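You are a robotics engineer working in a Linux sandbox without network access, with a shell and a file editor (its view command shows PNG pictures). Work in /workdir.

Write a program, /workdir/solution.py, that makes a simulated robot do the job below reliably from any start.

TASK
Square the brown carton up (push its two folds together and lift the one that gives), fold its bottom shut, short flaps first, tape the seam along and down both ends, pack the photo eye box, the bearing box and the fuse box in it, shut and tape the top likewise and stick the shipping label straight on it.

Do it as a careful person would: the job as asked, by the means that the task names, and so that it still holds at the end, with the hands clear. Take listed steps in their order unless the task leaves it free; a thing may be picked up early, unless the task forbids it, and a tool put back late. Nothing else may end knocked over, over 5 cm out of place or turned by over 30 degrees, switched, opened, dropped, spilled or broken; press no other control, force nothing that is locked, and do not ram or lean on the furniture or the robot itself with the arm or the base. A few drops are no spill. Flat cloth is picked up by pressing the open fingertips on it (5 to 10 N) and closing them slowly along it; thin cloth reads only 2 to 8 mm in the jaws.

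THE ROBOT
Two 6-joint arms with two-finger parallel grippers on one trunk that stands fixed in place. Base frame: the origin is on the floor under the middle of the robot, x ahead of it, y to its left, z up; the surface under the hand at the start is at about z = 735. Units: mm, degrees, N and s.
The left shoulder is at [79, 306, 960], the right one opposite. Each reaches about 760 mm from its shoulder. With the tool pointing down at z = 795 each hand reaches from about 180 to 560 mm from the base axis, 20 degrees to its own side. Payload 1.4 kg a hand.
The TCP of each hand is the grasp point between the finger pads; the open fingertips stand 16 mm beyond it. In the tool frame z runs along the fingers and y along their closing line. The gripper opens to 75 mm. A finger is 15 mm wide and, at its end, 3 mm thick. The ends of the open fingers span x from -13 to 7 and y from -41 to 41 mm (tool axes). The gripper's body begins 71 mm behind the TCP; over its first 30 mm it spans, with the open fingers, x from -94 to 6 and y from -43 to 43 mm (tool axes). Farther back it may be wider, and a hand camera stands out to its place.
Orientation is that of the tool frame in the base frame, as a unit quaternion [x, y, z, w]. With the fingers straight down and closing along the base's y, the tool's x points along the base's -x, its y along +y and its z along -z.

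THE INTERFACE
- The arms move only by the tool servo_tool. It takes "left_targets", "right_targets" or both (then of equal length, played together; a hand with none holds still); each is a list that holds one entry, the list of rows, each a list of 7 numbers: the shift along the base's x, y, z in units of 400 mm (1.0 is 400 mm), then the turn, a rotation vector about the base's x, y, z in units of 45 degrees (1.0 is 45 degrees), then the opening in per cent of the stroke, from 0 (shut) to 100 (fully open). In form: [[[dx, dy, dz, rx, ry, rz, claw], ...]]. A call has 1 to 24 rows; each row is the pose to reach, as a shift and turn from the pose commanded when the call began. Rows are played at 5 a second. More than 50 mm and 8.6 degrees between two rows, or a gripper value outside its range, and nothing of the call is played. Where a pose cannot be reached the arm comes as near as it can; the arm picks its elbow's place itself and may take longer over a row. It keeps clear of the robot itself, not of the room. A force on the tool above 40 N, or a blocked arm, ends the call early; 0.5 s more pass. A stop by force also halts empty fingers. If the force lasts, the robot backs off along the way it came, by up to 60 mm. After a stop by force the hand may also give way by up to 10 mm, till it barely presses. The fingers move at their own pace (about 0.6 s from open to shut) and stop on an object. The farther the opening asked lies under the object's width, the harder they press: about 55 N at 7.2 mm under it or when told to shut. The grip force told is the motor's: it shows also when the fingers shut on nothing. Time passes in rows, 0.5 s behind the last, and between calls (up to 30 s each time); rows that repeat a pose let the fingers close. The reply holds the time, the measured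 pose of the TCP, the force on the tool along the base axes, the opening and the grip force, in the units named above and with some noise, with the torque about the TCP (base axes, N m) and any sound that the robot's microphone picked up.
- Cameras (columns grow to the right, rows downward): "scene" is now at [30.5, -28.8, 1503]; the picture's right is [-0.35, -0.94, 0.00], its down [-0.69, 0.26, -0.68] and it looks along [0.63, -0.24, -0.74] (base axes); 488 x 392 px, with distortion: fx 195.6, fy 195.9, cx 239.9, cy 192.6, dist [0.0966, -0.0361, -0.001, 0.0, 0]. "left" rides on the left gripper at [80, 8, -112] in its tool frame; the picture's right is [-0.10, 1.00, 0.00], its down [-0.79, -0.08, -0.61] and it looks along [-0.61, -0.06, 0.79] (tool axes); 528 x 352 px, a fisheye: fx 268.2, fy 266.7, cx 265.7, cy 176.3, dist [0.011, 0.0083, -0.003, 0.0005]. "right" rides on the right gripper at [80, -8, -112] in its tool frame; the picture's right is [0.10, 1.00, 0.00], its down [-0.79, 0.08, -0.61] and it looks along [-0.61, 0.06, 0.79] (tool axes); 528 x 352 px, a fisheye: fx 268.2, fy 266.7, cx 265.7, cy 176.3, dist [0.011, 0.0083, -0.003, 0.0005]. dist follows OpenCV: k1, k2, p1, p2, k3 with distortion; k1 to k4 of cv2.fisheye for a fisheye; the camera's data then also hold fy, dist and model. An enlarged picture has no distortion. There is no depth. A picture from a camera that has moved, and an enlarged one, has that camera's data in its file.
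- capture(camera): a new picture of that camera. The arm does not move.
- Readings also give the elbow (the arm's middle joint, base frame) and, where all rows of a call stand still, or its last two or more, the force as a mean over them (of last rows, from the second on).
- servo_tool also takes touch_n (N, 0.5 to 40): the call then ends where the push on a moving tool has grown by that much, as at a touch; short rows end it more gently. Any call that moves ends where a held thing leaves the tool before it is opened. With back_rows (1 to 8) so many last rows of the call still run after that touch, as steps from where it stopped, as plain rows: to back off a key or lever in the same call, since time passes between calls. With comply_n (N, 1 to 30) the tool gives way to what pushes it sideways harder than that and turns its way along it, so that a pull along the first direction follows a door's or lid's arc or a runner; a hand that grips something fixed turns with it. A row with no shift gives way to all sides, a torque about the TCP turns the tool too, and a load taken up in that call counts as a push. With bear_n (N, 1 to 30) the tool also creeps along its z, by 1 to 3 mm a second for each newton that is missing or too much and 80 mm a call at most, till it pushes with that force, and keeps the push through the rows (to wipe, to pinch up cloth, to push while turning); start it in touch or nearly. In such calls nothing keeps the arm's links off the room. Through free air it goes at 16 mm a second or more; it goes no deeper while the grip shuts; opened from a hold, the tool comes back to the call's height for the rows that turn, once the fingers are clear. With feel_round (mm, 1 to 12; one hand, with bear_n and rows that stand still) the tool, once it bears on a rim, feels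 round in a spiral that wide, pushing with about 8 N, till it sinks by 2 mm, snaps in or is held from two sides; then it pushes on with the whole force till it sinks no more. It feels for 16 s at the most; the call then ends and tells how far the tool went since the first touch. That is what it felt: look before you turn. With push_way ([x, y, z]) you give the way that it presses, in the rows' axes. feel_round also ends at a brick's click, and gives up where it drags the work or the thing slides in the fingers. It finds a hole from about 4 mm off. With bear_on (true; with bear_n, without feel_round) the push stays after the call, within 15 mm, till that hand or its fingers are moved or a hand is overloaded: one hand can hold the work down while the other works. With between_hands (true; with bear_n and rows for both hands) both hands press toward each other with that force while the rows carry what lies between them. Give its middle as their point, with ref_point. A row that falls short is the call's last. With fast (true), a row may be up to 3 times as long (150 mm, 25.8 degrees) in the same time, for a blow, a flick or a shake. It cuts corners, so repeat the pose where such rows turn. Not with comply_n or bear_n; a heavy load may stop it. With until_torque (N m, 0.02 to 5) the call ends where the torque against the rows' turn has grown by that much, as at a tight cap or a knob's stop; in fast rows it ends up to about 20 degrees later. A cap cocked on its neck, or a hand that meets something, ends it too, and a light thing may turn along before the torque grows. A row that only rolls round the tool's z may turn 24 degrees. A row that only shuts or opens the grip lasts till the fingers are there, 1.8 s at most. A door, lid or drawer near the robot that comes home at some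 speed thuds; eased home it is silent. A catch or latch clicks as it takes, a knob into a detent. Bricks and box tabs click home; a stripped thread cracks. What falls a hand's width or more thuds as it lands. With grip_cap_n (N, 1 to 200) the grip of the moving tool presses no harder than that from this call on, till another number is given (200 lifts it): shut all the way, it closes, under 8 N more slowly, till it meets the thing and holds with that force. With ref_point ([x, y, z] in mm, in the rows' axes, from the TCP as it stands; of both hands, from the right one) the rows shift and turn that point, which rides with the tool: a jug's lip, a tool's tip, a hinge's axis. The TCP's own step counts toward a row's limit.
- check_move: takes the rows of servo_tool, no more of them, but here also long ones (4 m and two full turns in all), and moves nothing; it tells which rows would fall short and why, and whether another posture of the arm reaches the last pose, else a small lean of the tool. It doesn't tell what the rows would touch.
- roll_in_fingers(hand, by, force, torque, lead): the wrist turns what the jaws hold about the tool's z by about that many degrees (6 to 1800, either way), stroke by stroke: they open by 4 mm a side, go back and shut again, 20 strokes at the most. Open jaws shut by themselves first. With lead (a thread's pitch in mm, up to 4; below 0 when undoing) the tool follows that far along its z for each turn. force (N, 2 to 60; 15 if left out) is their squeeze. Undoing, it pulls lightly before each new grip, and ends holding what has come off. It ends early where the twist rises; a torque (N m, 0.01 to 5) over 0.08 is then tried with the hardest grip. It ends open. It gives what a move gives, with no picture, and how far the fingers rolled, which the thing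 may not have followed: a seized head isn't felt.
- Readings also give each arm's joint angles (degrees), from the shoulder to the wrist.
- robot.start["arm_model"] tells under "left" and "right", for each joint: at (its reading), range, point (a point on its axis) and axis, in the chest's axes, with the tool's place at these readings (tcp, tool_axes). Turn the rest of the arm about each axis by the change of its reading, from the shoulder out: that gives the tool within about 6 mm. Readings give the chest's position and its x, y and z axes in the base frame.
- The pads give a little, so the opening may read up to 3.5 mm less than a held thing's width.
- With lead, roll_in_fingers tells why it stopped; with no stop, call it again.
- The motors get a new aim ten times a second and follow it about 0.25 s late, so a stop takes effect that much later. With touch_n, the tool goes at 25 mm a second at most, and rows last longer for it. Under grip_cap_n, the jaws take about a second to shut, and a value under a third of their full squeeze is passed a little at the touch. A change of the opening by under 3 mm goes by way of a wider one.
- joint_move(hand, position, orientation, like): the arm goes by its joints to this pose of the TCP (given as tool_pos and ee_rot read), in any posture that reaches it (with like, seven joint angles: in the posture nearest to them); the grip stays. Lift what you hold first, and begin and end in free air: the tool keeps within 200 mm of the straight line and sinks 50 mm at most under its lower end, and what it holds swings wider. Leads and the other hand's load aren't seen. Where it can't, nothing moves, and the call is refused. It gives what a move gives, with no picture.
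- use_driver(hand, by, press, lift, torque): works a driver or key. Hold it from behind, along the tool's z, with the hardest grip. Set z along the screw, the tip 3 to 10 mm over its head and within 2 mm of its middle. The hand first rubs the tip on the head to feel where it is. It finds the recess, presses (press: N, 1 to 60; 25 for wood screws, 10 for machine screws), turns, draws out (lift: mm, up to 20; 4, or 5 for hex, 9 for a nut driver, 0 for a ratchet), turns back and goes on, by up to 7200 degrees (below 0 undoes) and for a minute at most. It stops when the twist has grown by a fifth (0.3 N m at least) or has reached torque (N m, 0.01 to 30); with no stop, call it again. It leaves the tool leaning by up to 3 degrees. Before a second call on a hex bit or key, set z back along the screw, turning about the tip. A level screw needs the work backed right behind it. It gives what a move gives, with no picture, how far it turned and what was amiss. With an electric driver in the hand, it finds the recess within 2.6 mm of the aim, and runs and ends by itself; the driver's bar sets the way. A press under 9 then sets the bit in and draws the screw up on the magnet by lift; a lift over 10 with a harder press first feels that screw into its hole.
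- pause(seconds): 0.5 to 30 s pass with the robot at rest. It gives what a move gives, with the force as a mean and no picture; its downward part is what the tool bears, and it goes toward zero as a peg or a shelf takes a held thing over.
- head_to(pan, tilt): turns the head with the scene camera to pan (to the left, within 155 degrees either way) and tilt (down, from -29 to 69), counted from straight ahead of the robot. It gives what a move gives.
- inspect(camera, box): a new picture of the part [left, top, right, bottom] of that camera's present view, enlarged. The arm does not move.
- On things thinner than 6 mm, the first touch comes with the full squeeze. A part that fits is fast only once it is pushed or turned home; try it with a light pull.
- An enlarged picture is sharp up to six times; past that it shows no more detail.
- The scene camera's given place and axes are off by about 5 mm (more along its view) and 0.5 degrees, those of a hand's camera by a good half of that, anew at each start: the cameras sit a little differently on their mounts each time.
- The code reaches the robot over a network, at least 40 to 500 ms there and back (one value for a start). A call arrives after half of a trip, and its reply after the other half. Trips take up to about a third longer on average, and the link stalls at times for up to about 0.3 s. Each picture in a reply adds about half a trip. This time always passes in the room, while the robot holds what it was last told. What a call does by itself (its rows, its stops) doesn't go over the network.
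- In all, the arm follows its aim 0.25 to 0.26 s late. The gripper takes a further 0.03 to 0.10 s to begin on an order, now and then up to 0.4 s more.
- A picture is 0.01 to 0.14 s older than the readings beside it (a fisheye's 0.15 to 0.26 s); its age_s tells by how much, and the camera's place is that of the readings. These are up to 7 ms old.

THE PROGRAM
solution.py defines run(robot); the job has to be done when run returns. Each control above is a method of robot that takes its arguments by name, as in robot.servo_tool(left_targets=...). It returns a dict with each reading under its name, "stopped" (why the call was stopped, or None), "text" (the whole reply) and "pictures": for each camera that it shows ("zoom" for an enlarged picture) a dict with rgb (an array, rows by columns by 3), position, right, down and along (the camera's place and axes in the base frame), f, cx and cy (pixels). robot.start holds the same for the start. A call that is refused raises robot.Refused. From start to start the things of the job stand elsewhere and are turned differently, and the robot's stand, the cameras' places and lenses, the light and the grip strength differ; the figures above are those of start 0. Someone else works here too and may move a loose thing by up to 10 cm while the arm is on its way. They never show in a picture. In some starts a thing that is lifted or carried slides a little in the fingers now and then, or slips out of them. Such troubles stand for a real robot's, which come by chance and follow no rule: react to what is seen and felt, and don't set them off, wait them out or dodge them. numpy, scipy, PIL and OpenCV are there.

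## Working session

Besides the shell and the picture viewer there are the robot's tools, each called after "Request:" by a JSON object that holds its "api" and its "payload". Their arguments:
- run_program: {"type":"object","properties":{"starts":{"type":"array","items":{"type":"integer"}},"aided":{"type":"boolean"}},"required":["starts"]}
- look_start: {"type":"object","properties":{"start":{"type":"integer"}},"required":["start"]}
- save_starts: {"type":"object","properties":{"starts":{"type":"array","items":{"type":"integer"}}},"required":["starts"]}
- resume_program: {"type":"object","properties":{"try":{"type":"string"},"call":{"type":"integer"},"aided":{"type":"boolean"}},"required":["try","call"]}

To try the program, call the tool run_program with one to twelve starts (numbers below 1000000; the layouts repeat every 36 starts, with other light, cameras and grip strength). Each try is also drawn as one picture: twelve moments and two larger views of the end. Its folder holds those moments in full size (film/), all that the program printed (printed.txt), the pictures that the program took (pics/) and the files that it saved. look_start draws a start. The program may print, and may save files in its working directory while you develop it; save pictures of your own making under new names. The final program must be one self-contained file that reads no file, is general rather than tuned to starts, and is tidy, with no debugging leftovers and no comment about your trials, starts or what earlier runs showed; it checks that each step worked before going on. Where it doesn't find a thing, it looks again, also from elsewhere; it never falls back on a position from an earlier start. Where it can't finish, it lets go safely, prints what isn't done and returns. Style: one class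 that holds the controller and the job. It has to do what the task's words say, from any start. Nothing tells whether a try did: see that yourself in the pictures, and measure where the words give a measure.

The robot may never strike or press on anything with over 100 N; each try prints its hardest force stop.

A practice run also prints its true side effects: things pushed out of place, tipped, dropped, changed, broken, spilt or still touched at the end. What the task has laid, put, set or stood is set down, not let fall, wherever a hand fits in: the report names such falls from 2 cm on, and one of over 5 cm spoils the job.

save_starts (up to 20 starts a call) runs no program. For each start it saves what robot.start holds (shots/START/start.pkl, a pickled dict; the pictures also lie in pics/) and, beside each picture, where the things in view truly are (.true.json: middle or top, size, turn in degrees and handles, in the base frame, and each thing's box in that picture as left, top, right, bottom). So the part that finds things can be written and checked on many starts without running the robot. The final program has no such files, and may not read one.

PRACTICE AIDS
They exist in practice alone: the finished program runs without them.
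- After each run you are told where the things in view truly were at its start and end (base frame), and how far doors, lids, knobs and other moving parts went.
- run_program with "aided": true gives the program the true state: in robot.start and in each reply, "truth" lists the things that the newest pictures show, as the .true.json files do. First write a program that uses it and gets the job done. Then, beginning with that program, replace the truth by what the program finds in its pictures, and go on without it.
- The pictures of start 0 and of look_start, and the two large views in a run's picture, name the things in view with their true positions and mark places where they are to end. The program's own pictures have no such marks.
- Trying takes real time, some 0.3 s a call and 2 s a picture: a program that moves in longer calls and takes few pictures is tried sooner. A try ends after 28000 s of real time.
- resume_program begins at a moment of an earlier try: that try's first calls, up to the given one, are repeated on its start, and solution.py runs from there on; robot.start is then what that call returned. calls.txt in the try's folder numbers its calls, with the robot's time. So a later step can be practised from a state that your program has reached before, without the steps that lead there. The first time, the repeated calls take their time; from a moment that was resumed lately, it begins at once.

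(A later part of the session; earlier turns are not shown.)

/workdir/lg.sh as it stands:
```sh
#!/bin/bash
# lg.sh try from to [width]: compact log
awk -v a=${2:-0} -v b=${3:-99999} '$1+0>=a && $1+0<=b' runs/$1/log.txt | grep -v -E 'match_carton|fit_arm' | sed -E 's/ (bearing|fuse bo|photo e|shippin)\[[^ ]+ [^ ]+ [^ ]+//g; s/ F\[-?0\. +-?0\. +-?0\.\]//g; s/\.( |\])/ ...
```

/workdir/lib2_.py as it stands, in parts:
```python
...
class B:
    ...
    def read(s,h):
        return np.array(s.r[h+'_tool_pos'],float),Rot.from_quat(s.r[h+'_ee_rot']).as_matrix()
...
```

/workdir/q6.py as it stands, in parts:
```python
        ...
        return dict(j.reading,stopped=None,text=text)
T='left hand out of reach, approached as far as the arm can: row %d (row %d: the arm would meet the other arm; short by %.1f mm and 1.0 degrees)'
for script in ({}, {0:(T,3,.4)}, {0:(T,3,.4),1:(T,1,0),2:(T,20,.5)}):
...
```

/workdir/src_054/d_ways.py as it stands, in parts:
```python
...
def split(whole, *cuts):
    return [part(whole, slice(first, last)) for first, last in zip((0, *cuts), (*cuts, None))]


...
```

View /workdir/v/m.png

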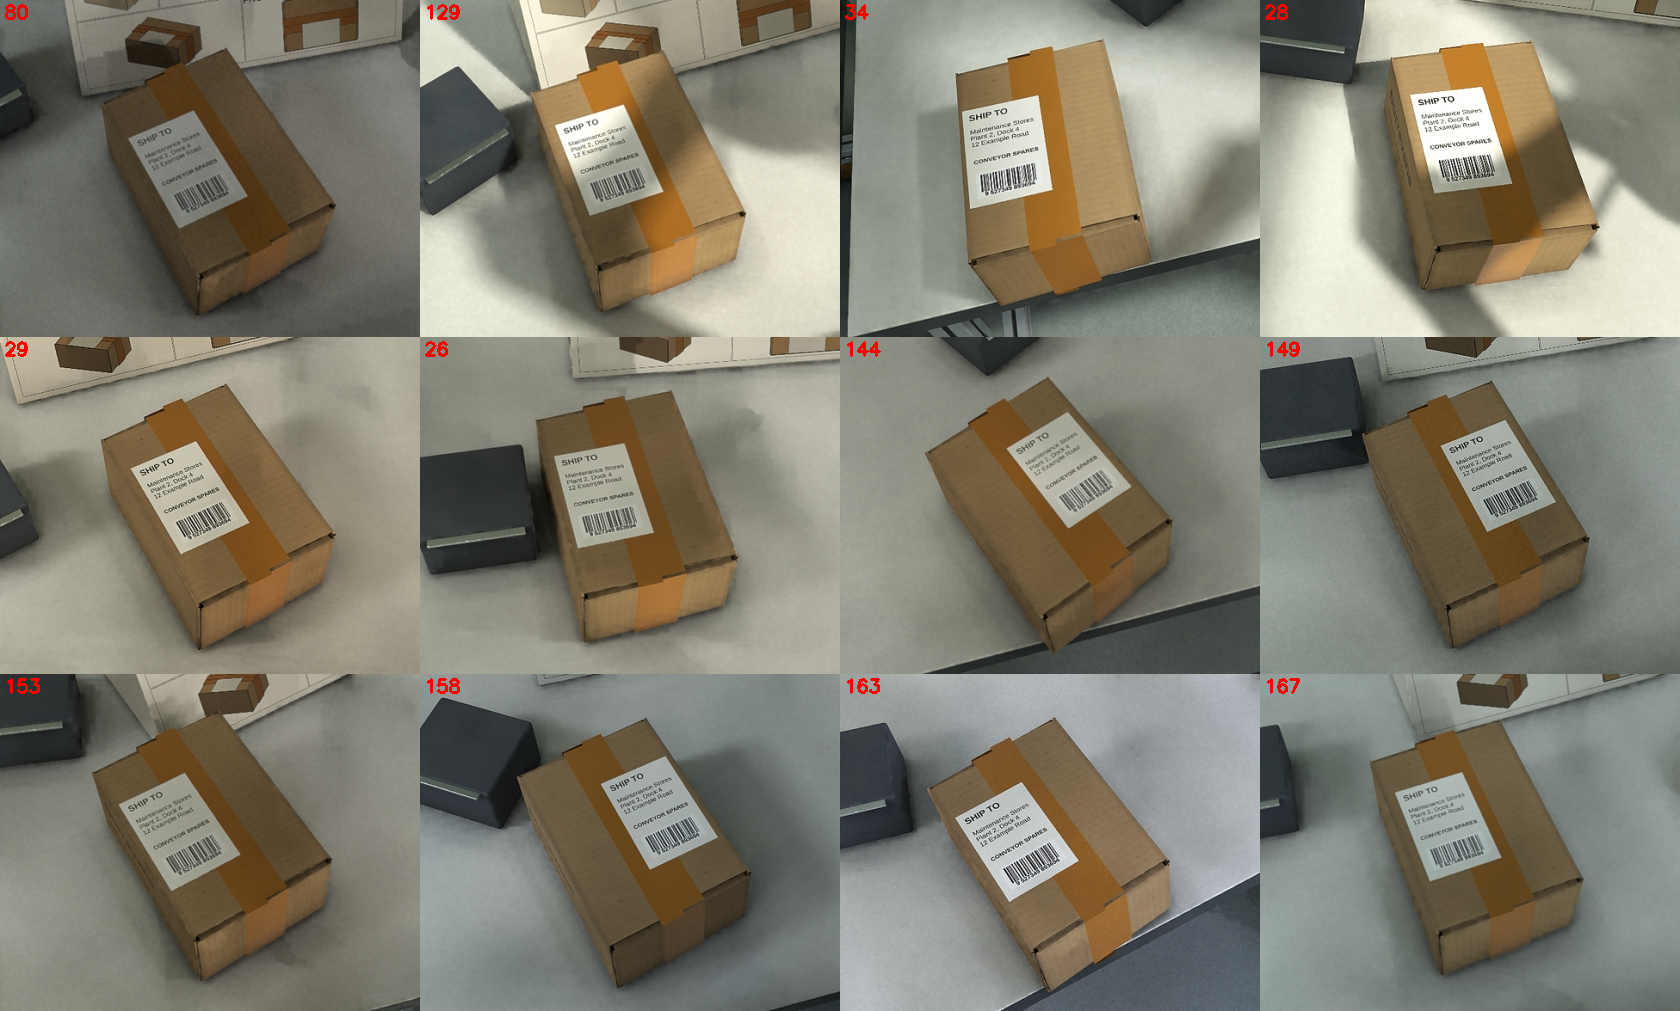

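```bash
cd /workdir && f(){ ./lg.sh 054_start$1 $2 $3 150 | sed -E 's/out of reach, approached as far as the arm can//; s/right_tool_pos.*//' | grep -v refind; echo --; }; f 129 80 90; f 129 324 332; f 29 203 232 | head -24; f 29 334 342; f 80 86 93; grep REACH runs/054_start153/log.txt runs/054_start28/log.txt | sed -E 's/out of reach, approached as far as the arm can//; s/right_tool_pos.*(\[[^[]*\] \[[^[]*\])$/\1/; s/runs.054_//; s/ +/ /g' | cut -c1-190 | awk 'NR%3==1'
```

```text
 81 153 14 confirm: [2.5 1.1 -0.3]
 82 156 14 l [274 72 757] e[1 -1 3] w70
 83 159 14 l [274 72 757] e[0 0 1] w48
 84 162 14 STOP servo_tool stopped in row 8 (left hand): the held thing left the tool; the commanded pose is now the [41, 42, 0, 81, 74, 86, 17] [-42,
 86 164 14 let_go RuntimeError: stopped in row 8 (left hand): the held thing left the tool; the commanded pose is now the measured one
 87 167 14 l [272 73 897] e[0 1 -3] w12
 88 169 14 r [283 -502 1045] e[-0 -0 -1] w12
--
 325 862 101 confirm: [-5.3 -0.1 -0.6]
 326 864 101 l [243 360 757] e[-0 1 1] w70
 327 867 101 l [243 360 757] e[-0 0 -0] w48
 328 870 101 STOP servo_tool stopped in row 8 (left hand): the held thing left the tool; the commanded pose is now the [-23, 33, 0, 107, 74, 84, 13] [
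 330 872 101 let_go RuntimeError: stopped in row 8 (left hand): the held thing left the tool; the commanded pose is now the measured one
 331 874 101 l [239 358 899] e[-1 0 -2] w12
 332 877 101 r [285 -502 1043] e[-0 1 -0] w60
--
 204 475 46 confirm: [-0.4 -2.4 0.1]
 205 477 46 r [488 -625 747] e[2 1 4] w52
 206 479 46 r [488 -625 747] e[1 0 4] w22
 208 482 46 r [488 -625 847] e[-0 1 -3] w22
 209 484 46 STOP servo_tool stopped in row 10 (right hand): the held thing left the tool; the commanded pose is now th [54, 36, 0, 69, 50, 97, 8] [-22
 211 486 46 let_go RuntimeError: stopped in row 10 (right hand): the held thing left the tool; the commanded pose is now the measured one
 212 488 46 l [366 -109 996] e[1 0 1] w53
 213 490 46 r [575 -470 932] e[-0 0 -6] w12
 216 499 46 ==== 6 fold the long flaps and tape the seam of the bottom
 217 499 47 measure: 3 [413.5 -110.8 5 ] brown c[408, -183, 861]y5t90 fbf=53 lbf=95 lw=87
 224 506 47 gun grip [-37.3 -18 -16.9] tilt 21 cost 0.4
 224 506 47 gun grip [-37.3 -18 -16.9] tilt 21 cost 0.4
 227 518 51 l [406 -23 967] e[0 2 1] w0 | r [421 -199 967] e[0 -0 0] w0
 228 523 51 l [412 -89 917] e[1 4 -1] F[0 -0 -8] w0 | r [415 -133 917] e[-2 -3 -3] F[-0 0 -8] w0
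 231 540 51 l [369 -120 915] e[-4 11 5] F[0 0 -15] w41
 232 542 51 r [420 -188 994] e[-3 2 -1] w0
 232 542 51 gun grip [-37.3 -18 -16.9] tilt 21 cost 0.4
--
 334 747 69 r [304 149 757] e[0 3 5] w70
 335 748 69 r [304 149 757] e[0 3 5] w70
 336 749 69 r [304 147 752] e[-0 2 3] w70
 336 749 69 trim: [-0.4 -2.3 -4.6] left [-0.8 -0.1 -2.1]
 337 752 69 r [304 147 752] e[-0 1 -1] w48
 338 755 69 STOP servo_tool stopped in row 9 (right hand): the held thing left the tool; the commanded pose is now the [-35, 0, 0, 100, 60, 90, 0] [58
 340 757 69 let_go RuntimeError: stopped in row 9 (right hand): the held thing left the tool; the commanded pose is now the measured one
 341 759 69 l [327 491 1055] e[-1 -1 -1] w75
 342 760 69 r [305 151 899] e[20 29 -19] w12
--
 86 154 14 r [508 -64 827] e[-3 -1 3] w48
 87 155 14 r [508 -64 827] e[-3 -1 3] w48
 88 156 14 r [511 -64 827] e[-2 -0 3] w48
 88 156 14 trim: [2.8 0.7 0 ] left [0.5 0.3 2.6]
 89 158 14 STOP servo_tool stopped in row 9 (right hand): the held thing left the tool; the commanded pose is now the [-35, 0, 0, 100, 60, 90, 0] [17,
 91 160 14 let_go RuntimeError: stopped in row 9 (right hand): the held thing left the tool; the commanded pose is now the measured one
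 92 162 14 l [313 497 1050] e[-2 -0 -1] w12
 93 164 14 r [514 -61 839] e[-2 -1 -7] w12
--
start153/log.txt: 352 888 70 REACH left hand : row 7 (row 7: the arm would meet the robot's body; short by 16.0 mm and 3.0 degrees) [60, 24, 0, 109, 17, 117, 34] [19, 33, 0, 100, 32, 55, 23]
start153/log.txt: 374 927 70 REACH left hand : row 1 (row 1: the arm would meet the robot's body; short by 6.0 mm and 1.0 degrees) [60, 24, 0, 109, 17, 118, 35] [16, 57, 0, 43, 73, 21, 80]
start153/log.txt: 378 932 70 REACH left hand : row 1 (row 1: the arm would meet the robot's body; short by 6.0 mm and 1.0 degrees) [60, 24, 0, 109, 16, 118, 35] [16, 39, 0, 70, 59, 21, 80]
start28/log.txt: 349 848 85 REACH left hand : row 6 (row 6: the arm would meet the robot's body; short by 10.0 mm and 2.0 degrees) [59, 23, 0, 110, 15, 115, 35] [20, 31, 0, 102, 26, 55, 25]
start28/log.txt: 372 884 86 REACH left hand : row 1 (row 1: the arm would meet the robot's body; short by 3.0 mm and 1.0 degrees) [59, 23, 0, 110, 15, 116, 35] [17, 56, 0, 46, 67, 18, 81]
start28/log.txt: 376 888 86 REACH left hand : row 1 (row 1: the arm would meet the robot's body; short by 5.0 mm and 1.0 degrees) [59, 23, 0, 110, 15, 116, 35] [17, 38, 0, 72, 54, 18, 82]
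```

```bash
cd /workdir && ./lg.sh 054_start163 160 215 170 | grep -v refind | head -36; cat > q7.py <<'E'
import glob,re,numpy as np
for d in sorted(glob.glob('runs/05[234]_start*')):
    L=open(d+'/log.txt').read()
    m=re.findall(r'label_on_top: \[(.*?)\]',L)
    if m: print(d[5:8]+d[14:],np.array(m[-1].split(),float).round().astype(int),end='; ')
E
python q7.py
```

```text
 160 404 67 l [410 101 736] e[0 5 -0] F[0 -4 -1] w0 | r [423 -264 747] e[-2 -2 -2] F[-0 4 -0] w0
 161 408 67 l [410 101 736] e[3 2 -0] F[1 -19 -1] w0 | r [423 -264 747] e[-4 -1 -1] F[-1 19 0] w0
 162 412 67 l [410 101 736] e[7 3 0] F[0 -10 -1] w0 | r [422 -242 816] e[-6 -3 -2] F[-0 10 -2] w0
 162 412 67 break_open: True span 356.9
 163 418 67 l [410 101 736] e[4 1 0] F[0 -3 -1] w0 | r [416 -61 875] e[-4 -2 -3] F[-0 3 -2] w16
 164 420 67 l [407 214 805] e[-2 1 -1] w0 | r [416 -61 875] e[-3 1 -5] F[-0 2 -4] w16
 165 422 67 r [414 -8 839] e[0 1 4] F[-0 1 -4] w16
 167 444 67 r [421 -220 941] e[-1 0 -0] w16
 169 448 68 measure_corner: 92.4 [417.7 6.5 -91.1] brown c[420, 5, 737]y-91t0 lw=92
 169 448 68 ==== 4 stand it bottom up
 170 448 68 measure: 0 [417.8 6.5 -91.2] brown c[420, 5, 737]y-91t0 lw=92
 170 448 71 squeeze half 113 [417.8 6.5 -91.2] -> [417.8 6.5 -91.2]
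 172 460 71 l [421 138 813] e[0 0 1] w48 | r [415 -125 813] e[0 -1 1] w48
 173 463 71 l [420 121 813] e[2 3 3] F[-0 -7 1] w48 | r [415 -108 813] e[1 -1 2] F[0 7 1] w48
 175 470 71 l [420 121 861] e[4 -30 41] F[-0 -7 1] w48 | r [415 -108 861] e[3 16 28] F[0 7 1] w48
 176 474 71 l [421 170 931] e[-1 -1 -1] w48 | r [414 -157 931] e[0 2 -2] w48
 185 485 72 measure: 1 [401.4 24.1 -88.3] brown c[406, 59, 737]y-88t0
 185 485 72 let_go RuntimeError: the carton did not turn over
 186 488 73 l [125 531 1021] e[0 -1 -0] w60
 187 489 73 r [63 -544 1024] e[-0 0 -0] w60
 189 494 73 ==== 4 stand it bottom up
 190 494 73 measure: 0 [400.8 12.1 -88.3] brown c[406, 59, 737]y-88t0 lw=65
 190 494 75 squeeze half 113 [400.8 12.1 -88.3] -> [409.9 5.3 -89.5]
 192 505 75 l [397 143 813] e[2 1 3] w48 | r [405 -119 813] e[0 0 2] w48
 193 507 75 l [397 126 813] e[-7 -8 9] F[0 -7 1] w48 | r [404 -102 813] e[-7 8 4] F[-0 7 1] w48
 195 515 76 l [409 120 861] e[13 -17 58] F[0 -7 1] w48 | r [411 -109 861] e[-3 10 11] F[-0 7 1] w48
 196 518 76 l [409 169 931] e[-0 -0 -1] w48 | r [411 -158 931] e[1 1 -2] w48
 198 522 76 measure: 1 [416 39.2 -91.3] brown c[417, 36, 737]y-91t0 lw=92
 198 522 76 let_go RuntimeError: the carton did not turn over
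 199 525 76 l [314 480 1042] e[-0 -1 -0] w60
 200 527 76 r [287 -516 1046] e[-0 1 -0] w60
 202 530 76 ==== 4 stand it bottom up
 203 530 76 measure: 0 [416 39.2 -91.3] brown c[417, 36, 737]y-91t0 lw=92
 203 530 79 squeeze half 113 [416 39.2 -91.3] -> [410.4 68.1 -89.8]
 206 546 79 l [419 171 813] e[-0 1 2] w48 | r [413 -92 813] e[1 -1 2] w48
 207 549 79 l [419 154 813] e[1 2 2] F[-0 -7 1] w48 | r [413 -75 813] e[-1 -1 -0] F[0 7 1] w48
052110 [ 0 27  1]; 052114 [  0 -29   0]; 052118 [-1 32  0]; 052121 [  1 -33   0]; 052123 [-1 32  1]; 052125 [ 0 31  0]; 052126 [ 1 34  0]; 052128 [-2 33  1]; 052129 [ 0 28  1]; 052130 [-1 33  0]; 052133 [-3 31  0]; 053132 [  0 -28   0]; 05328 [  2 -30   0]; 05330 [ 1 30  0]; 05331 [ -2 -31   0]; 05333 [ 0 32  1]; 05334 [-1 36  0]; 05335 [ -3 -34   0]; 05373 [-4 28  1]; 05376 [-1 32  0]; 054129 [ 0 27  1]; 054144 [  3 -31   0]; 054149 [ -1 -30   0]; 054153 [ 0 34  0]; 054158 [ -3 -32  -1]; 054163 [ 0 32  0]; 054167 [ 1 28  0]; 05426 [-4 32  0]; 05428 [ 2 29  1]; 05429 [ 0 29  0]; 05434 [-1 35  0]; 05480 [-4 34  0]; 
```

```bash
cd /workdir && ls && wc -l src/*.py && cat mk.sh && diff -r src src_054 && echo same
```

```text
L.py
__pycache__
a1.py
a10.py
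a2.py
a3.py
a4.py
a5.py
a6.py
a7.py
a8.py
a8b.py
a9.py
b1.py
c1.py
c2.py
c3.py
c4.py
c5.py
c6.py
c7.py
c8.py
c9.py
cams.pkl
dev.py
dry.py
e1.py
e2.py
e3.py
e4.py
e46.py
e5.py
ed.py
fin.py
g1.py
g2.py
g3.py
g4.py
hand.pkl
harness.py
kin.py
kin0.py
last.sh
layouts.pkl
lg.sh
lib0.py
lib1.py
lib2.py
lib2_.py
lib3.py
mk.sh
mk_old.sh
mont.py
ov.sh
p1.py
p2.py
p3.py
pics
q1.py
q2.py
q3.py
q4.py
q5.py
q6.py
q7.py
runs
s1.txt
s2.txt
shots
sim.py
smoke.py
solution.py
src
src_039
src_040
src_042
src_045
src_046
src_051
src_052
src_053
src_054
start0
sum.py
t.py
t1.py
t2.py
t3.py
t4.py
t5.py
t6.py
tb.py
v
vis0.py
x0.py
x1.py
x_bend.py
x_body.py
x_hold.py
x_twice.py
z1.py
z10.py
z2.py
z3.py
z4.py
z5.pkl
z5.py
z6.py
z7.py
z8.pkl
z8.py
z9.py
   158 src/a_geo.py
   186 src/b_see.py
   155 src/c_shapes.py
   483 src/d_ways.py
   324 src/e_arms.py
   265 src/f_look.py
   514 src/g_job.py
   174 src/h_pack.py
  2259 total
#!/bin/bash
# mk.sh [upto] [try call]  -> development build;  mk.sh final -> clean build
if [ "$1" = final ]; then cat src/*.py > solution.py; exit; fi
R=None; [ -n "$2" ] && R="('$2', $3)"
(echo "import os; os.environ['OPENBLAS_NUM_THREADS']='1'"; cat src/*.py; echo "UPTO, RESUME = ${1:-99}, $R"; cat harness.py; [ -n "$X" ] && cat $X) > solution.py; python -m py_compile solution.py && echo built
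same
```

```bash
cd /workdir && cat src/a_geo.py src/b_see.py
```

```text
"""Squares up a carton, tapes its bottom, packs three boxes, tapes its top and labels it.

Units are mm, degrees, N and s. Poses are 4 x 4 matrices in the base frame, and most functions
take stacks of them. A hand's pose is that of its fingertips.
"""
import itertools
import re
from collections import namedtuple
from contextlib import contextmanager, suppress

import cv2
import numpy as np
from scipy.ndimage import map_coordinates
from scipy.optimize import least_squares
from scipy.spatial.transform import Rotation

X, Y, Z = np.eye(3)
SIDE = {'left': 1, 'right': -1}
TABLE = 735.


# ---------------------------------------------------------------- geometry

def cos(degrees):
    return np.cos(np.radians(degrees))


def sin(degrees):
    return np.sin(np.radians(degrees))


def bearing(x, y):
    return np.degrees(np.arctan2(y, x))


def wrap(angle, period=360):
    return (angle + period / 2) % period - period / 2


def length(vectors):
    return np.linalg.norm(vectors, axis=-1)


def shift(x=0., y=0., z=0.):
    pose = np.tile(np.eye(4), np.broadcast(x, y, z).shape + (1, 1))
    pose[..., 0, 3], pose[..., 1, 3], pose[..., 2, 3] = x, y, z
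    return pose


def turn(axis, degrees):
    skew = np.zeros((4, 4))
    skew[:3, :3] = np.cross(np.eye(3), axis)
    return np.eye(4) + np.multiply.outer(sin(degrees), skew) + np.multiply.outer(1 - cos(degrees), skew @ skew)


def shear(degrees):
    return np.array([[1, sin(degrees), 0, 0], [0, cos(degrees), 0, 0], [0, 0, 1, 0], [0, 0, 0, 1]])


def nudge(six):
    """The pose given by a shift and a rotation vector."""
    pose = shift(*six[:3])
    pose[:3, :3] = Rotation.from_rotvec(six[3:], degrees=True).as_matrix()
    return pose


def six_of(pose):
    return np.r_[pose[:3, 3], Rotation.from_matrix(pose[:3, :3]).as_rotvec(degrees=True)]


def on_table(x, y, yaw):
    return shift(x, y, TABLE) @ turn(Z, yaw)


def origin(pose):
    return pose[..., :3, 3]


def carry(pose, points):
    """Points given in the frame of a pose, in the frame that the pose is given in."""
    return points @ np.swapaxes(pose[..., :3, :3], -1, -2) + pose[..., None, :3, 3]


def direct(pose, vector):
    return (pose[..., :3, :3] @ np.asarray(vector, float)[..., None])[..., 0]


inverse = np.linalg.inv
DOWN = turn(Y, 180)


# ---------------------------------------------------------------- the arms

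TIP = 16.                                            # fingertips beyond the TCP
UPPER_ARM, FOREARM, ELBOW_RISE, WRIST, HAND, HAND_OFFSET = 264., 245., 60., 74., 166.3 + TIP, 44.
JOINT_AXES = (Z, Y, Y, Y, Z, X)
JOINT_LOW = np.array([-148, -88, 18, -88, -88, -118.])
JOINT_HIGH = np.array([148, 118, 175, 88, 88, 118.])
STIFFNESS = np.radians([80, 80, 80, 10, 10, 10])     # N m a degree, of the motors
FLEX = np.array([0, .05, .05, .5, .4, 0])            # degrees a N m that the readings miss
MOST_LAG = 102.                                      # an arm that lags much more is taken for blocked
LINK_MASSES = np.array([1.4, 1., .45, .35, .65])
LINKS = (shift(), shift(20), shift(z=UPPER_ARM) @ turn(Y, -90), shift(FOREARM, 0, ELBOW_RISE), shift(WRIST), shift())
LAST_LINK = shift(HAND, 0, -HAND_OFFSET) @ turn(Y, 90)


def arm_frames(hand, joints):
    """The poses of the six joints and of the fingertips."""
    frames = [shift(60, 300 * SIDE[hand], 960)]
    for link, axis, angle in zip(LINKS, JOINT_AXES, np.moveaxis(joints, -1, 0)):
        frames.append(frames[-1] @ link @ turn(axis, angle))
    return frames[1:] + [frames[-1] @ LAST_LINK]


def solve_arm(hand, pose):
    """The joints for a pose, and how far they are from their limits (negative: out of reach)."""
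    wrist = origin(pose @ inverse(LAST_LINK)) - [60, 300 * SIDE[hand], 960]
    yaw = bearing(wrist[..., 0], wrist[..., 1])
    local = turn(Z, -yaw) @ pose @ turn(Y, -90)
    pitch = wrap(bearing(local[..., 0, 0], -local[..., 2, 0]) - 60) + 60
    swing = np.degrees(np.arcsin(np.clip(local[..., 1, 0], -1, 1)))
    rest = turn(Z, -swing) @ turn(Y, -pitch) @ local
    out = length(wrist[..., :2]) - 20 - WRIST * cos(pitch)
    up = wrist[..., 2] + WRIST * sin(pitch)
    a, b, c = UPPER_ARM, np.hypot(FOREARM, ELBOW_RISE), np.hypot(out, up)
    shoulder = bearing(up, out) - np.degrees(np.arccos(np.clip((a * a + c * c - b * b) / (2 * a * c), -1, 1)))
    elbow = bearing(FOREARM, ELBOW_RISE) + np.degrees(np.arccos(np.clip((c * c - a * a - b * b) / (2 * a * b), -1, 1)))
    roll = bearing(rest[..., 1, 1], rest[..., 2, 1])
    joints = np.stack([yaw, shoulder, elbow, pitch - shoulder - elbow + 90, swing, roll], -1)
    room = np.minimum(joints - JOINT_LOW, JOINT_HIGH - joints).min(-1)
    return joints, np.minimum(room, (a + b - c) / 2)


def levers(frames):
    """The axes of the joints, and how far the fingertips move for a radian of each."""
    axes = np.stack([direct(frame, axis) for frame, axis in zip(frames, JOINT_AXES)], -2)
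    return axes, np.cross(axes, np.stack([origin(frames[6]) - origin(frame) for frame in frames[:6]], -2))


def sag(frames):
    """How far the arm's own weight bends each joint beyond its reading."""
    at = [origin(frame) for frame in frames]
    centres = np.stack([(at[1] + at[2]) / 2, (at[2] + at[3]) / 2, at[4], origin(frames[5] @ shift(25)),
                        origin(frames[6] @ shift(-HAND_OFFSET, 0, -111))], -2)
    torques = []
    for k, (frame, axis) in enumerate(zip(frames, JOINT_AXES)):
        borne = slice(max(k - 1, 0), None)
        lever = LINK_MASSES[borne] @ (centres[..., borne, :] - at[k][..., None, :])
        torques.append((direct(frame, axis) * np.cross(lever, -9.81 * Z)).sum(-1))
    return np.stack(torques, -1) / 1000 * FLEX


def true_pose(hand, joints, errors):
    """Where the fingertips are at these readings; errors holds six joint offsets and a shift."""
    bent = joints + errors[:6] + sag(arm_frames(hand, joints))
    return shift(*errors[6:9]) @ arm_frames(hand, bent)[-1]


# ---------------------------------------------------------------- pictures
# A shape is a list of convex parts, each a colour and its corner points.

# direction in the plane of log(R/B) and log(G/sqrt(RB)), its tolerance, and full strength
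HUES = {'card': (2, 16, .46), 'blue': (180, 25, .6), 'green': (118, 28, .4), 'yellow': (19, 7, 1.),
        'amber': (8, 8, .8), 'red': (-22, 12, .65)}
BLEED = .35                                          # pixels by which blur widens a coloured thing


def view_of(picture):
    """A picture with its camera's pose and its colours set against the grey of the room."""
    logs = np.log(cv2.GaussianBlur(picture['rgb'].astype(np.float32), (0, 0), .7) + 6)
    red, green, blue = np.moveaxis(logs, -1, 0)
    chroma, light = red - blue + 1j * (green - (red + blue) / 2), np.exp(logs.mean(-1))
    grey = chroma[(abs(chroma - .03j) < .25) & (light > 40)]
    if grey.size:
        chroma -= np.median(grey.real) + 1j * np.median(grey.imag)
    pose = np.eye(4)
    pose[:3] = np.column_stack([picture[key] for key in ('right', 'down', 'along', 'position')])
    return dict(picture, pose=pose, chroma=chroma, light=light, tints={})


def tint(view, colour):
    """How much each pixel has of a colour, from 0 to 1; white is on a scale of ratios with no ends."""
    if colour not in view['tints']:
        if colour == 'white':
            print_size = np.ones((1 + 2 * int(view['f'] / 350),) * 2, np.uint8)
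            amount = np.log(cv2.morphologyEx(view['light'], cv2.MORPH_CLOSE, print_size)) / 1.3
        elif colour == 'black':
            amount = np.clip(2.2 - 3 * view['light'] / np.median(view['light']), 0, 1)
        else:
            hue, tolerance, strength = HUES[colour]
            along = view['chroma'] * np.exp(-1j * np.radians(hue))
            stray = abs(along.imag) - along.real * sin(tolerance)
            amount = np.clip(along.real / strength, 0, 1) * np.clip(1 - stray / .06, 0, 1)
        view['tints'][colour] = amount.astype(np.float32)
    return view['tints'][colour]


def project(view, points):
    x, y, z = np.moveaxis((points - origin(view['pose'])) @ view['pose'][:3, :3], -1, 0)
    off, k = np.hypot(x, y) + 1e-9, view.get('dist')
    if view.get('model') == 'fisheye':
        angle = np.arctan2(off, z)
        radius = angle * np.polyval([*k[3::-1], 1], angle ** 2)
    else:
        radius = off / np.maximum(z, 1)
        if k is not None:
            radius = radius * np.polyval([k[1], k[0], 1], radius ** 2)
    return np.stack([view['cx'] + view['f'] * x * radius / off,
                     view['cy'] + view.get('fy', view['f']) * y * radius / off], -1)


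def sample(image, pixels, outside=0.):
    return map_coordinates(image, [pixels[..., 1], pixels[..., 0]], order=1, cval=outside)


def outline(view, corners, spacing=4):
    """Points round the outline of a convex part, as weights of its corners."""
    rays = corners - origin(view['pose'])
    ahead = rays.mean(0)
    across = np.cross(ahead, view['pose'][:3, 1])
    flat = rays @ np.column_stack([across * length(ahead), np.cross(ahead, across)]) / (rays @ ahead)[:, None]
    ring = cv2.convexHull(flat.astype(np.float32), returnPoints=False)[:, 0]
    pixels, eye, weights = project(view, corners), np.eye(len(corners)), []
    for a, b in zip(ring, np.roll(ring, -1)):
        steps = 1 + int(min(length(pixels[a] - pixels[b]), 600) / spacing)
        weights.append(eye[a] + np.outer(np.arange(steps) / steps, eye[b] - eye[a]))
    return np.concatenate(weights)


def paint(view, shape):
    """The pixels that a shape covers."""
    mask = np.zeros(view['light'].shape, np.uint8)
    for _, corners in shape:
        if view.get('model') == 'fisheye':
            ring = project(view, outline(view, corners, 15) @ corners)
        else:
            ring = cv2.convexHull(project(view, corners).astype(np.float32))
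        cv2.fillPoly(mask, [np.round(ring * 16).astype(np.int32)], 1, shift=4)
    return mask


def agreement(view, shape):
    """Pixels of the right colour under a shape, less a share for those of a wrong one."""
    total = 0
    for colour in {colour for colour, _ in shape}:
        mask = paint(view, [part for part in shape if part[0] == colour])
        total += (cv2.mean(tint(view, colour), mask)[0] - .35) * cv2.countNonZero(mask)
    return total


def climb(score, start, steps, halvings=3):
    """Pattern search for the values with the best score."""
    best, top = np.array(start, float), score(start)
    for moves in (np.diag(steps)[np.nonzero(steps)] / 2 ** k for k in range(halvings + 1)):
        for _ in range(12):
            before = top
            for move in (*moves, *-moves):
                trial = score(best + move)
                if trial > top:
                    best, top = best + move, trial
            if top == before:
                break
    return best, top


def find_edges(view, shape, reach):
    """Looks across a shape's outline for its colours' edges, up to reach pixels off.

    Gives a function that tells how far another view and shape miss them, and how many were sought.
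    """
    mask, found, sought = paint(view, shape).astype(np.float32), [], 0
    offsets = np.arange(-reach - 2.5, reach + 2.6, .5)
    for colour, corners in shape:
        weights = outline(view, corners)
        ends = project(view, weights @ corners)
        along = np.roll(ends, -1, 0) - ends
        normals = along[:, ::-1] * [1, -1] / (length(along)[:, None] + 1e-9)
        weights = (weights + np.roll(weights, -1, 0)) / 2
        pixels = project(view, weights @ corners)
        free = (sample(mask, pixels + 2.5 * normals, 1.) < .2) & (length(along) > 1.5)
        weights, pixels, normals = weights[free], pixels[free], normals[free]
        profile = sample(tint(view, colour), pixels[:, None] + offsets[:, None] * normals[:, None], np.nan)
        sums = np.lib.stride_tricks.sliding_window_view(profile, 4, axis=1).mean(-1)
        drop = np.nan_to_num(sums[:, :-5] - sums[:, 5:])
        at = 1 + (drop * (1 - .25 * abs(offsets[4:-4]) / reach))[:, 1:-1].argmax(1)
        before, peak, after = (drop[np.arange(len(at)), at + k] for k in (-1, 0, 1))
        off = offsets[at + 4] - BLEED + np.clip((after - before) / (4 * (2 * peak - before - after) + 1e-9), -.5, .5)
        good = peak > .25
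        found.append((weights[good], (pixels + off[:, None] * normals)[good], normals[good]))
        sought += len(good)
    targets, normals = (np.concatenate([entry[k] for entry in found]) for k in (1, 2))

    def misses(view, shape):
        points = np.concatenate([entry[0] @ corners for entry, (_, corners) in zip(found, shape)])
        return ((project(view, points) - targets) * normals).sum(1)
    return misses, sought


def fit(model, start, spread, reaches=(8, 4, 2, 2)):
    """Fits values, known to be within about spread of start, so that outlines meet their edges.

    model(values) gives pairs of a view and a shape. The result is the values, the share of the
    outlines that was met, and the information matrix.
    """
    start, spread = np.array(start, float), np.array(spread, float)
    values = start
    for reach in reaches:
        edges = [find_edges(view, shape, reach) for view, shape in model(values)]
        now, *beside = (np.concatenate([misses(*pair) for (misses, _), pair in zip(edges, model(values + step))])
                        for step in np.vstack([0 * spread, np.eye(len(spread)) * .01]))
        slopes, missed = (np.array(beside) - now) / .01, now
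        for scale in np.geomspace(reach, max(.4, reach / 6), 5):
            weighted = slopes / (1 + (missed / scale) ** 2) / max(1, reach / 4) ** 2
            information = weighted @ slopes.T
            step = np.linalg.solve(information + np.diag(spread ** -2), (start - values) / spread ** 2 - weighted @ now)
            missed = now + step @ slopes
        values = values + step
    return values, (abs(missed) < 1.3).sum() / max(sum(sought for _, sought in edges), 20), information


def from_above(view, image, height, xs, ys):
    """An image of a view, laid out on a level plane; rows go with xs and columns with ys."""
    return sample(image, project(view, np.stack(np.broadcast_arrays(xs[:, None], ys, height), -1)), np.nan)


def face(view, shape, reach=70):
    """The view turned so that the colours of a shape fall on those in the picture."""
    score = 0
    for colour in {colour for colour, _ in shape} & set(HUES):
        mask = paint(view, [part for part in shape if part[0] == colour]).astype(np.float32)
        seen = np.pad(tint(view, colour) - .3, reach)
        score = score + cv2.matchTemplate(seen, mask, cv2.TM_CCORR) / np.sqrt(mask.sum() + 200)
    down, right = np.degrees((np.array(np.unravel_index(score.argmax(), score.shape)) - reach) / view['f'])
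    return dict(view, pose=view['pose'] @ nudge([0, 0, 0, down, -right, 0]))


def locate(view, shape):
    """The pose of a hand's camera from a shape whose place is known, the share met and the information."""
    view = face(view, shape)
    values, share, information = fit(lambda six: [(dict(view, pose=view['pose'] @ nudge(six)), shape)], np.zeros(6),
                                     (15, 15, 15, 3, 3, 3), (20, 12, 8, 4, 2, 2))
    return view['pose'] @ nudge(values), share, information
```

```bash
cd /workdir && cat src/c_shapes.py
```

```text
# ---------------------------------------------------------------- the things of the job

BOARD, CARTON_LENGTH, CARTON_WIDTH, FLAP, SLOT = 3.4, 220., 150., 75., 2.6
HALF_HEIGHTS = (51., 47.5, 51., 47.5)               # of the walls; the long ones come first and third
UPRIGHT, UPSIDE_DOWN = 54.4, 126.                    # heights of the carton's middle on its bottom and on its open top
FLAT = 2.2                                           # angle between the walls of the folded carton
Box = namedtuple('Box', 'colour long wide high weight berth')
BOXES = {'photo eye box': Box('blue', 98., 48., 38., 1., (0, 36)),
         'bearing box': Box('green', 54., 54., 30., 2.2, (-38, -35)),
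         'fuse box': Box('yellow', 66., 40., 26., .5, (39, -33))}
LABEL_LENGTH, LABEL_WIDTH, FEEDER_HEIGHT = 114., 76., 75.


def block(xs, ys, zs):
    return np.array(list(itertools.product(xs, ys, zs)), float)


def drum(x, y, radius, zs, sides=24):
    angles = np.arange(sides) * 360 / sides
    return np.concatenate([np.column_stack([x + radius * cos(angles), y + radius * sin(angles), z + 0 * angles])
                           for z in zs])


def placed(pose, shape):
    return [(colour, carry(pose, corners)) for colour, corners in shape]


def carton_shape(corner=90., upper=(0, 0, 0, 0), lower=(0, 0, 0, 0)):
    """The carton round its middle, x along its length; corner is the angle between its walls."""
    parts, across = [], np.array([cos(corner), sin(corner), 0]) * CARTON_WIDTH / 2
    for k, half in enumerate(HALF_HEIGHTS):
        middle, width = (X * CARTON_LENGTH / 2, CARTON_WIDTH) if k % 2 else (-across, CARTON_LENGTH)
        wall = turn(Z, 180 * (k // 2)) @ shift(*middle) @ turn(Z, corner * (k % 2))
        parts.append(carry(wall, block((-width / 2, width / 2), (-BOARD, 0), (-half, half))))
        flap = block((SLOT - width / 2, width / 2 - SLOT), (-BOARD, 0), (0, FLAP))
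        parts.append(carry(wall @ shift(z=half) @ turn(X, -upper[k]), flap))
        parts.append(carry(wall @ turn(Y, 180) @ shift(z=half) @ turn(X, -lower[k]), flap))
    return [('card', corners) for corners in parts]


def lying_shape(corner):
    """The carton on its lower long wall, round that wall's middle; x points to the folding side."""
    rise = shift(cos(corner) * CARTON_WIDTH / 2, 0, BOARD + sin(corner) * CARTON_WIDTH / 2)
    return placed(rise @ turn(X, 90), carton_shape(corner))


OPEN, SHUT = (0, 0), (90, 90)                        # angles of a pair of flaps; first that of the left hand's flap
SPRUNG = 48                                          # angle of a flap that was held down and let go again


def standing(middle, short=OPEN, long=OPEN):
    """The carton with its upper flaps at these angles; middle is UPRIGHT or UPSIDE_DOWN."""
    upper = long[1], short[1], long[0], short[0]
    return placed(shift(z=middle), carton_shape(90, upper, [90 * (middle == UPRIGHT)] * 4))


ON_END = placed(shift(z=CARTON_LENGTH / 2 + BOARD) @ turn(Y, 90), carton_shape(upper=[90] * 4))


def box_shape(box):
    return [(box.colour, block((-box.long / 2, box.long / 2), (-box.wide / 2, box.wide / 2), (0, box.high)))]


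def on_its_side(box):
    return box._replace(wide=box.high, high=box.wide)


# x points from the free end of the label to its far end
LABEL = [('white', block((-LABEL_LENGTH / 2, LABEL_LENGTH / 2), (-LABEL_WIDTH / 2, LABEL_WIDTH / 2), [FEEDER_HEIGHT]))]


# The tape gun's x runs from its handle to its roller, and its z along the roller.
GUN_REST, HANDLE = 29., 22.                          # height of its middle when it lies on the table; width of its handle
ROLLER, ROLLER_RADIUS = np.array([141.5, -50.5, 0]), 12.
GUN = [('red', np.vstack([block((-150, -21.5), (-28.5, -7.5), (-14, 14)), block((-148, -23.5), (-26, -10), (-16, 16))])),
       ('amber', drum(38, 8.5, 53.5, (-24.4, 24.4))), ('black', drum(*ROLLER[:2], 11.5, (-25, 25), 12))]
GUN_FACE = np.vstack([block(np.arange(-16, 96, 1.5), np.arange(-30, 4, 1.5), [24.4]),       # of the roll and the handle
                      block(range(-36, -17), np.arange(-26, -9, 1.5), [15])])

LEAFLET_FACE = shift(-96.5) @ turn(Y, 29) @ turn(Y, -90)
LEAFLET_PICTURES = np.array([[218, 151, 0], [228, 50, 0], [230, -50, 0], [232, -149, 0], [137, 150, 0], [140, 50, 0],
                             [130, -50, 0], [52, 100, 0], [58, -101, 0]], float)
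LEAFLET = [('card', carry(LEAFLET_FACE, drum(x, y, 30, [0], 8))) for x, y, _ in LEAFLET_PICTURES]


def ring(x, y, z, middle=0):
    """Eight points round a rectangle."""
    return np.delete(block((middle - x, middle, middle + x), (-y, 0, y), [z]), 4, 0)


def box_marks(box):
    return [(box.colour, ring(box.long / 2 + beyond, box.wide / 2 + beyond, box.high), weight)
            for beyond, weight in ((-4, 1), (30, -1))]


# What to look for from above: a colour, points of the thing, and whether it shows there or not.
MARKS = {
    'carton': [('card', ring(173, 114, 10, 75), 1), ('card', ring(200, 140, 10, 75), -1)],
    'tape gun': [('amber', drum(38, 8.5, 46, [53], 8), .5), ('red', block((-135, -90, -45, 38), [-16], [45]), .5),
                 ('red', block((-135, -90), (-75, 40), [45]), -.5), ('amber', drum(38, 8.5, 95, [53], 8), -.5)],
    'label': [('white', ring(42, 28, FEEDER_HEIGHT), 1), ('white', block((0, 35, 70), (-49, 49), [FEEDER_HEIGHT]), -.75),
              ('white', block([72], (-20, 20), [FEEDER_HEIGHT]), -.25)],
    'leaflet': [('card', carry(LEAFLET_FACE, LEAFLET_PICTURES), 1.3),
                ('card', carry(LEAFLET_FACE, LEAFLET_PICTURES + [0, -56, 0]), -.7),
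                ('card', carry(LEAFLET_FACE, block((35, 70), (-175, -20, 20, 175), [0])), -.6)],
    **{name: box_marks(box) for name, box in BOXES.items()}}
SHAPES = {'tape gun': placed(shift(z=GUN_REST), GUN), 'label': LABEL, 'leaflet': LEAFLET}


def scan(view, marks, xs, ys, yaws):
    """How well marks fit at best within these ranges, up to about 1, and at which place (x, y, yaw)."""
    step, border = 4, 80
    xs, ys = (np.arange(low - step * border, high + step * border, step) for low, high in (xs, ys))
    maps = {(colour, z): from_above(view, cv2.blur(tint(view, colour), (3, 3)), TABLE + z, xs, ys)
            for colour, z in {(colour, round(z, -1)) for colour, points, _ in marks for z in points[:, 2]}}
    best = 0., (0., 0., 0.)
    for yaw in yaws:
        score = 0
        for colour, points, weight in marks:
            for x, y, z in carry(turn(Z, yaw), points):
                i, j = round(x / step), round(y / step)
                score = score + weight / len(points) * maps[colour, round(z, -1)][border + i:i - border, border + j:j - border]
        i, j = np.unravel_index(np.nan_to_num(score).argmax(), score.shape)
        if score[i, j] > best[0]:
            best = score[i, j], (xs[border + i], ys[border + j], yaw)
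    return best


def table_edges(view):
    """The x of the table's near edge, or of what hides it, and the y of its left edge."""
    def last_rise(light):
        rises = np.ma.masked_invalid(np.log(light[6:] / light[:-6]))
        strength = np.array([np.percentile(row.compressed(), 30) if row.count() > 15 else 0 for row in rises])
        return np.nonzero(strength >= min(.3, .7 * strength.max()))[0][-1]
    grey = np.where(tint(view, 'card') > .6, np.nan, view['light'])
    xs, ys = np.arange(120, 460, 2.), np.arange(620, 150, -2.)
    near = xs[last_rise(from_above(view, grey, TABLE, xs, np.arange(-450, 240, 6.)))]
    return near, ys[last_rise(from_above(view, grey, TABLE, np.arange(near + 30, 800, 6), ys).T)]


def settle(view, thing, place):
    """The place of a thing with this shape, refined in a close view, and how well it fits."""
    def shape(values):
        return placed(on_table(*values), thing)
    if thing is not LABEL:
        place = climb(lambda values: agreement(view, shape(values)), place, (6, 6, 6))[0]
    return fit(lambda values: [(view, shape(values))], place, (10, 10, 10), (24, 12, 8, 4, 2, 2))[:2]


def slot_light(view, place):
    """How light the folded carton is where the slots between its flaps should be."""
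    slots = carry(on_table(*place), block(range(32, 50, 2), np.r_[-120:-55:4, 58:120:4], [9]))
    return sample(view['light'], project(view, slots), 255).reshape(9, -1).mean(1).min()
```

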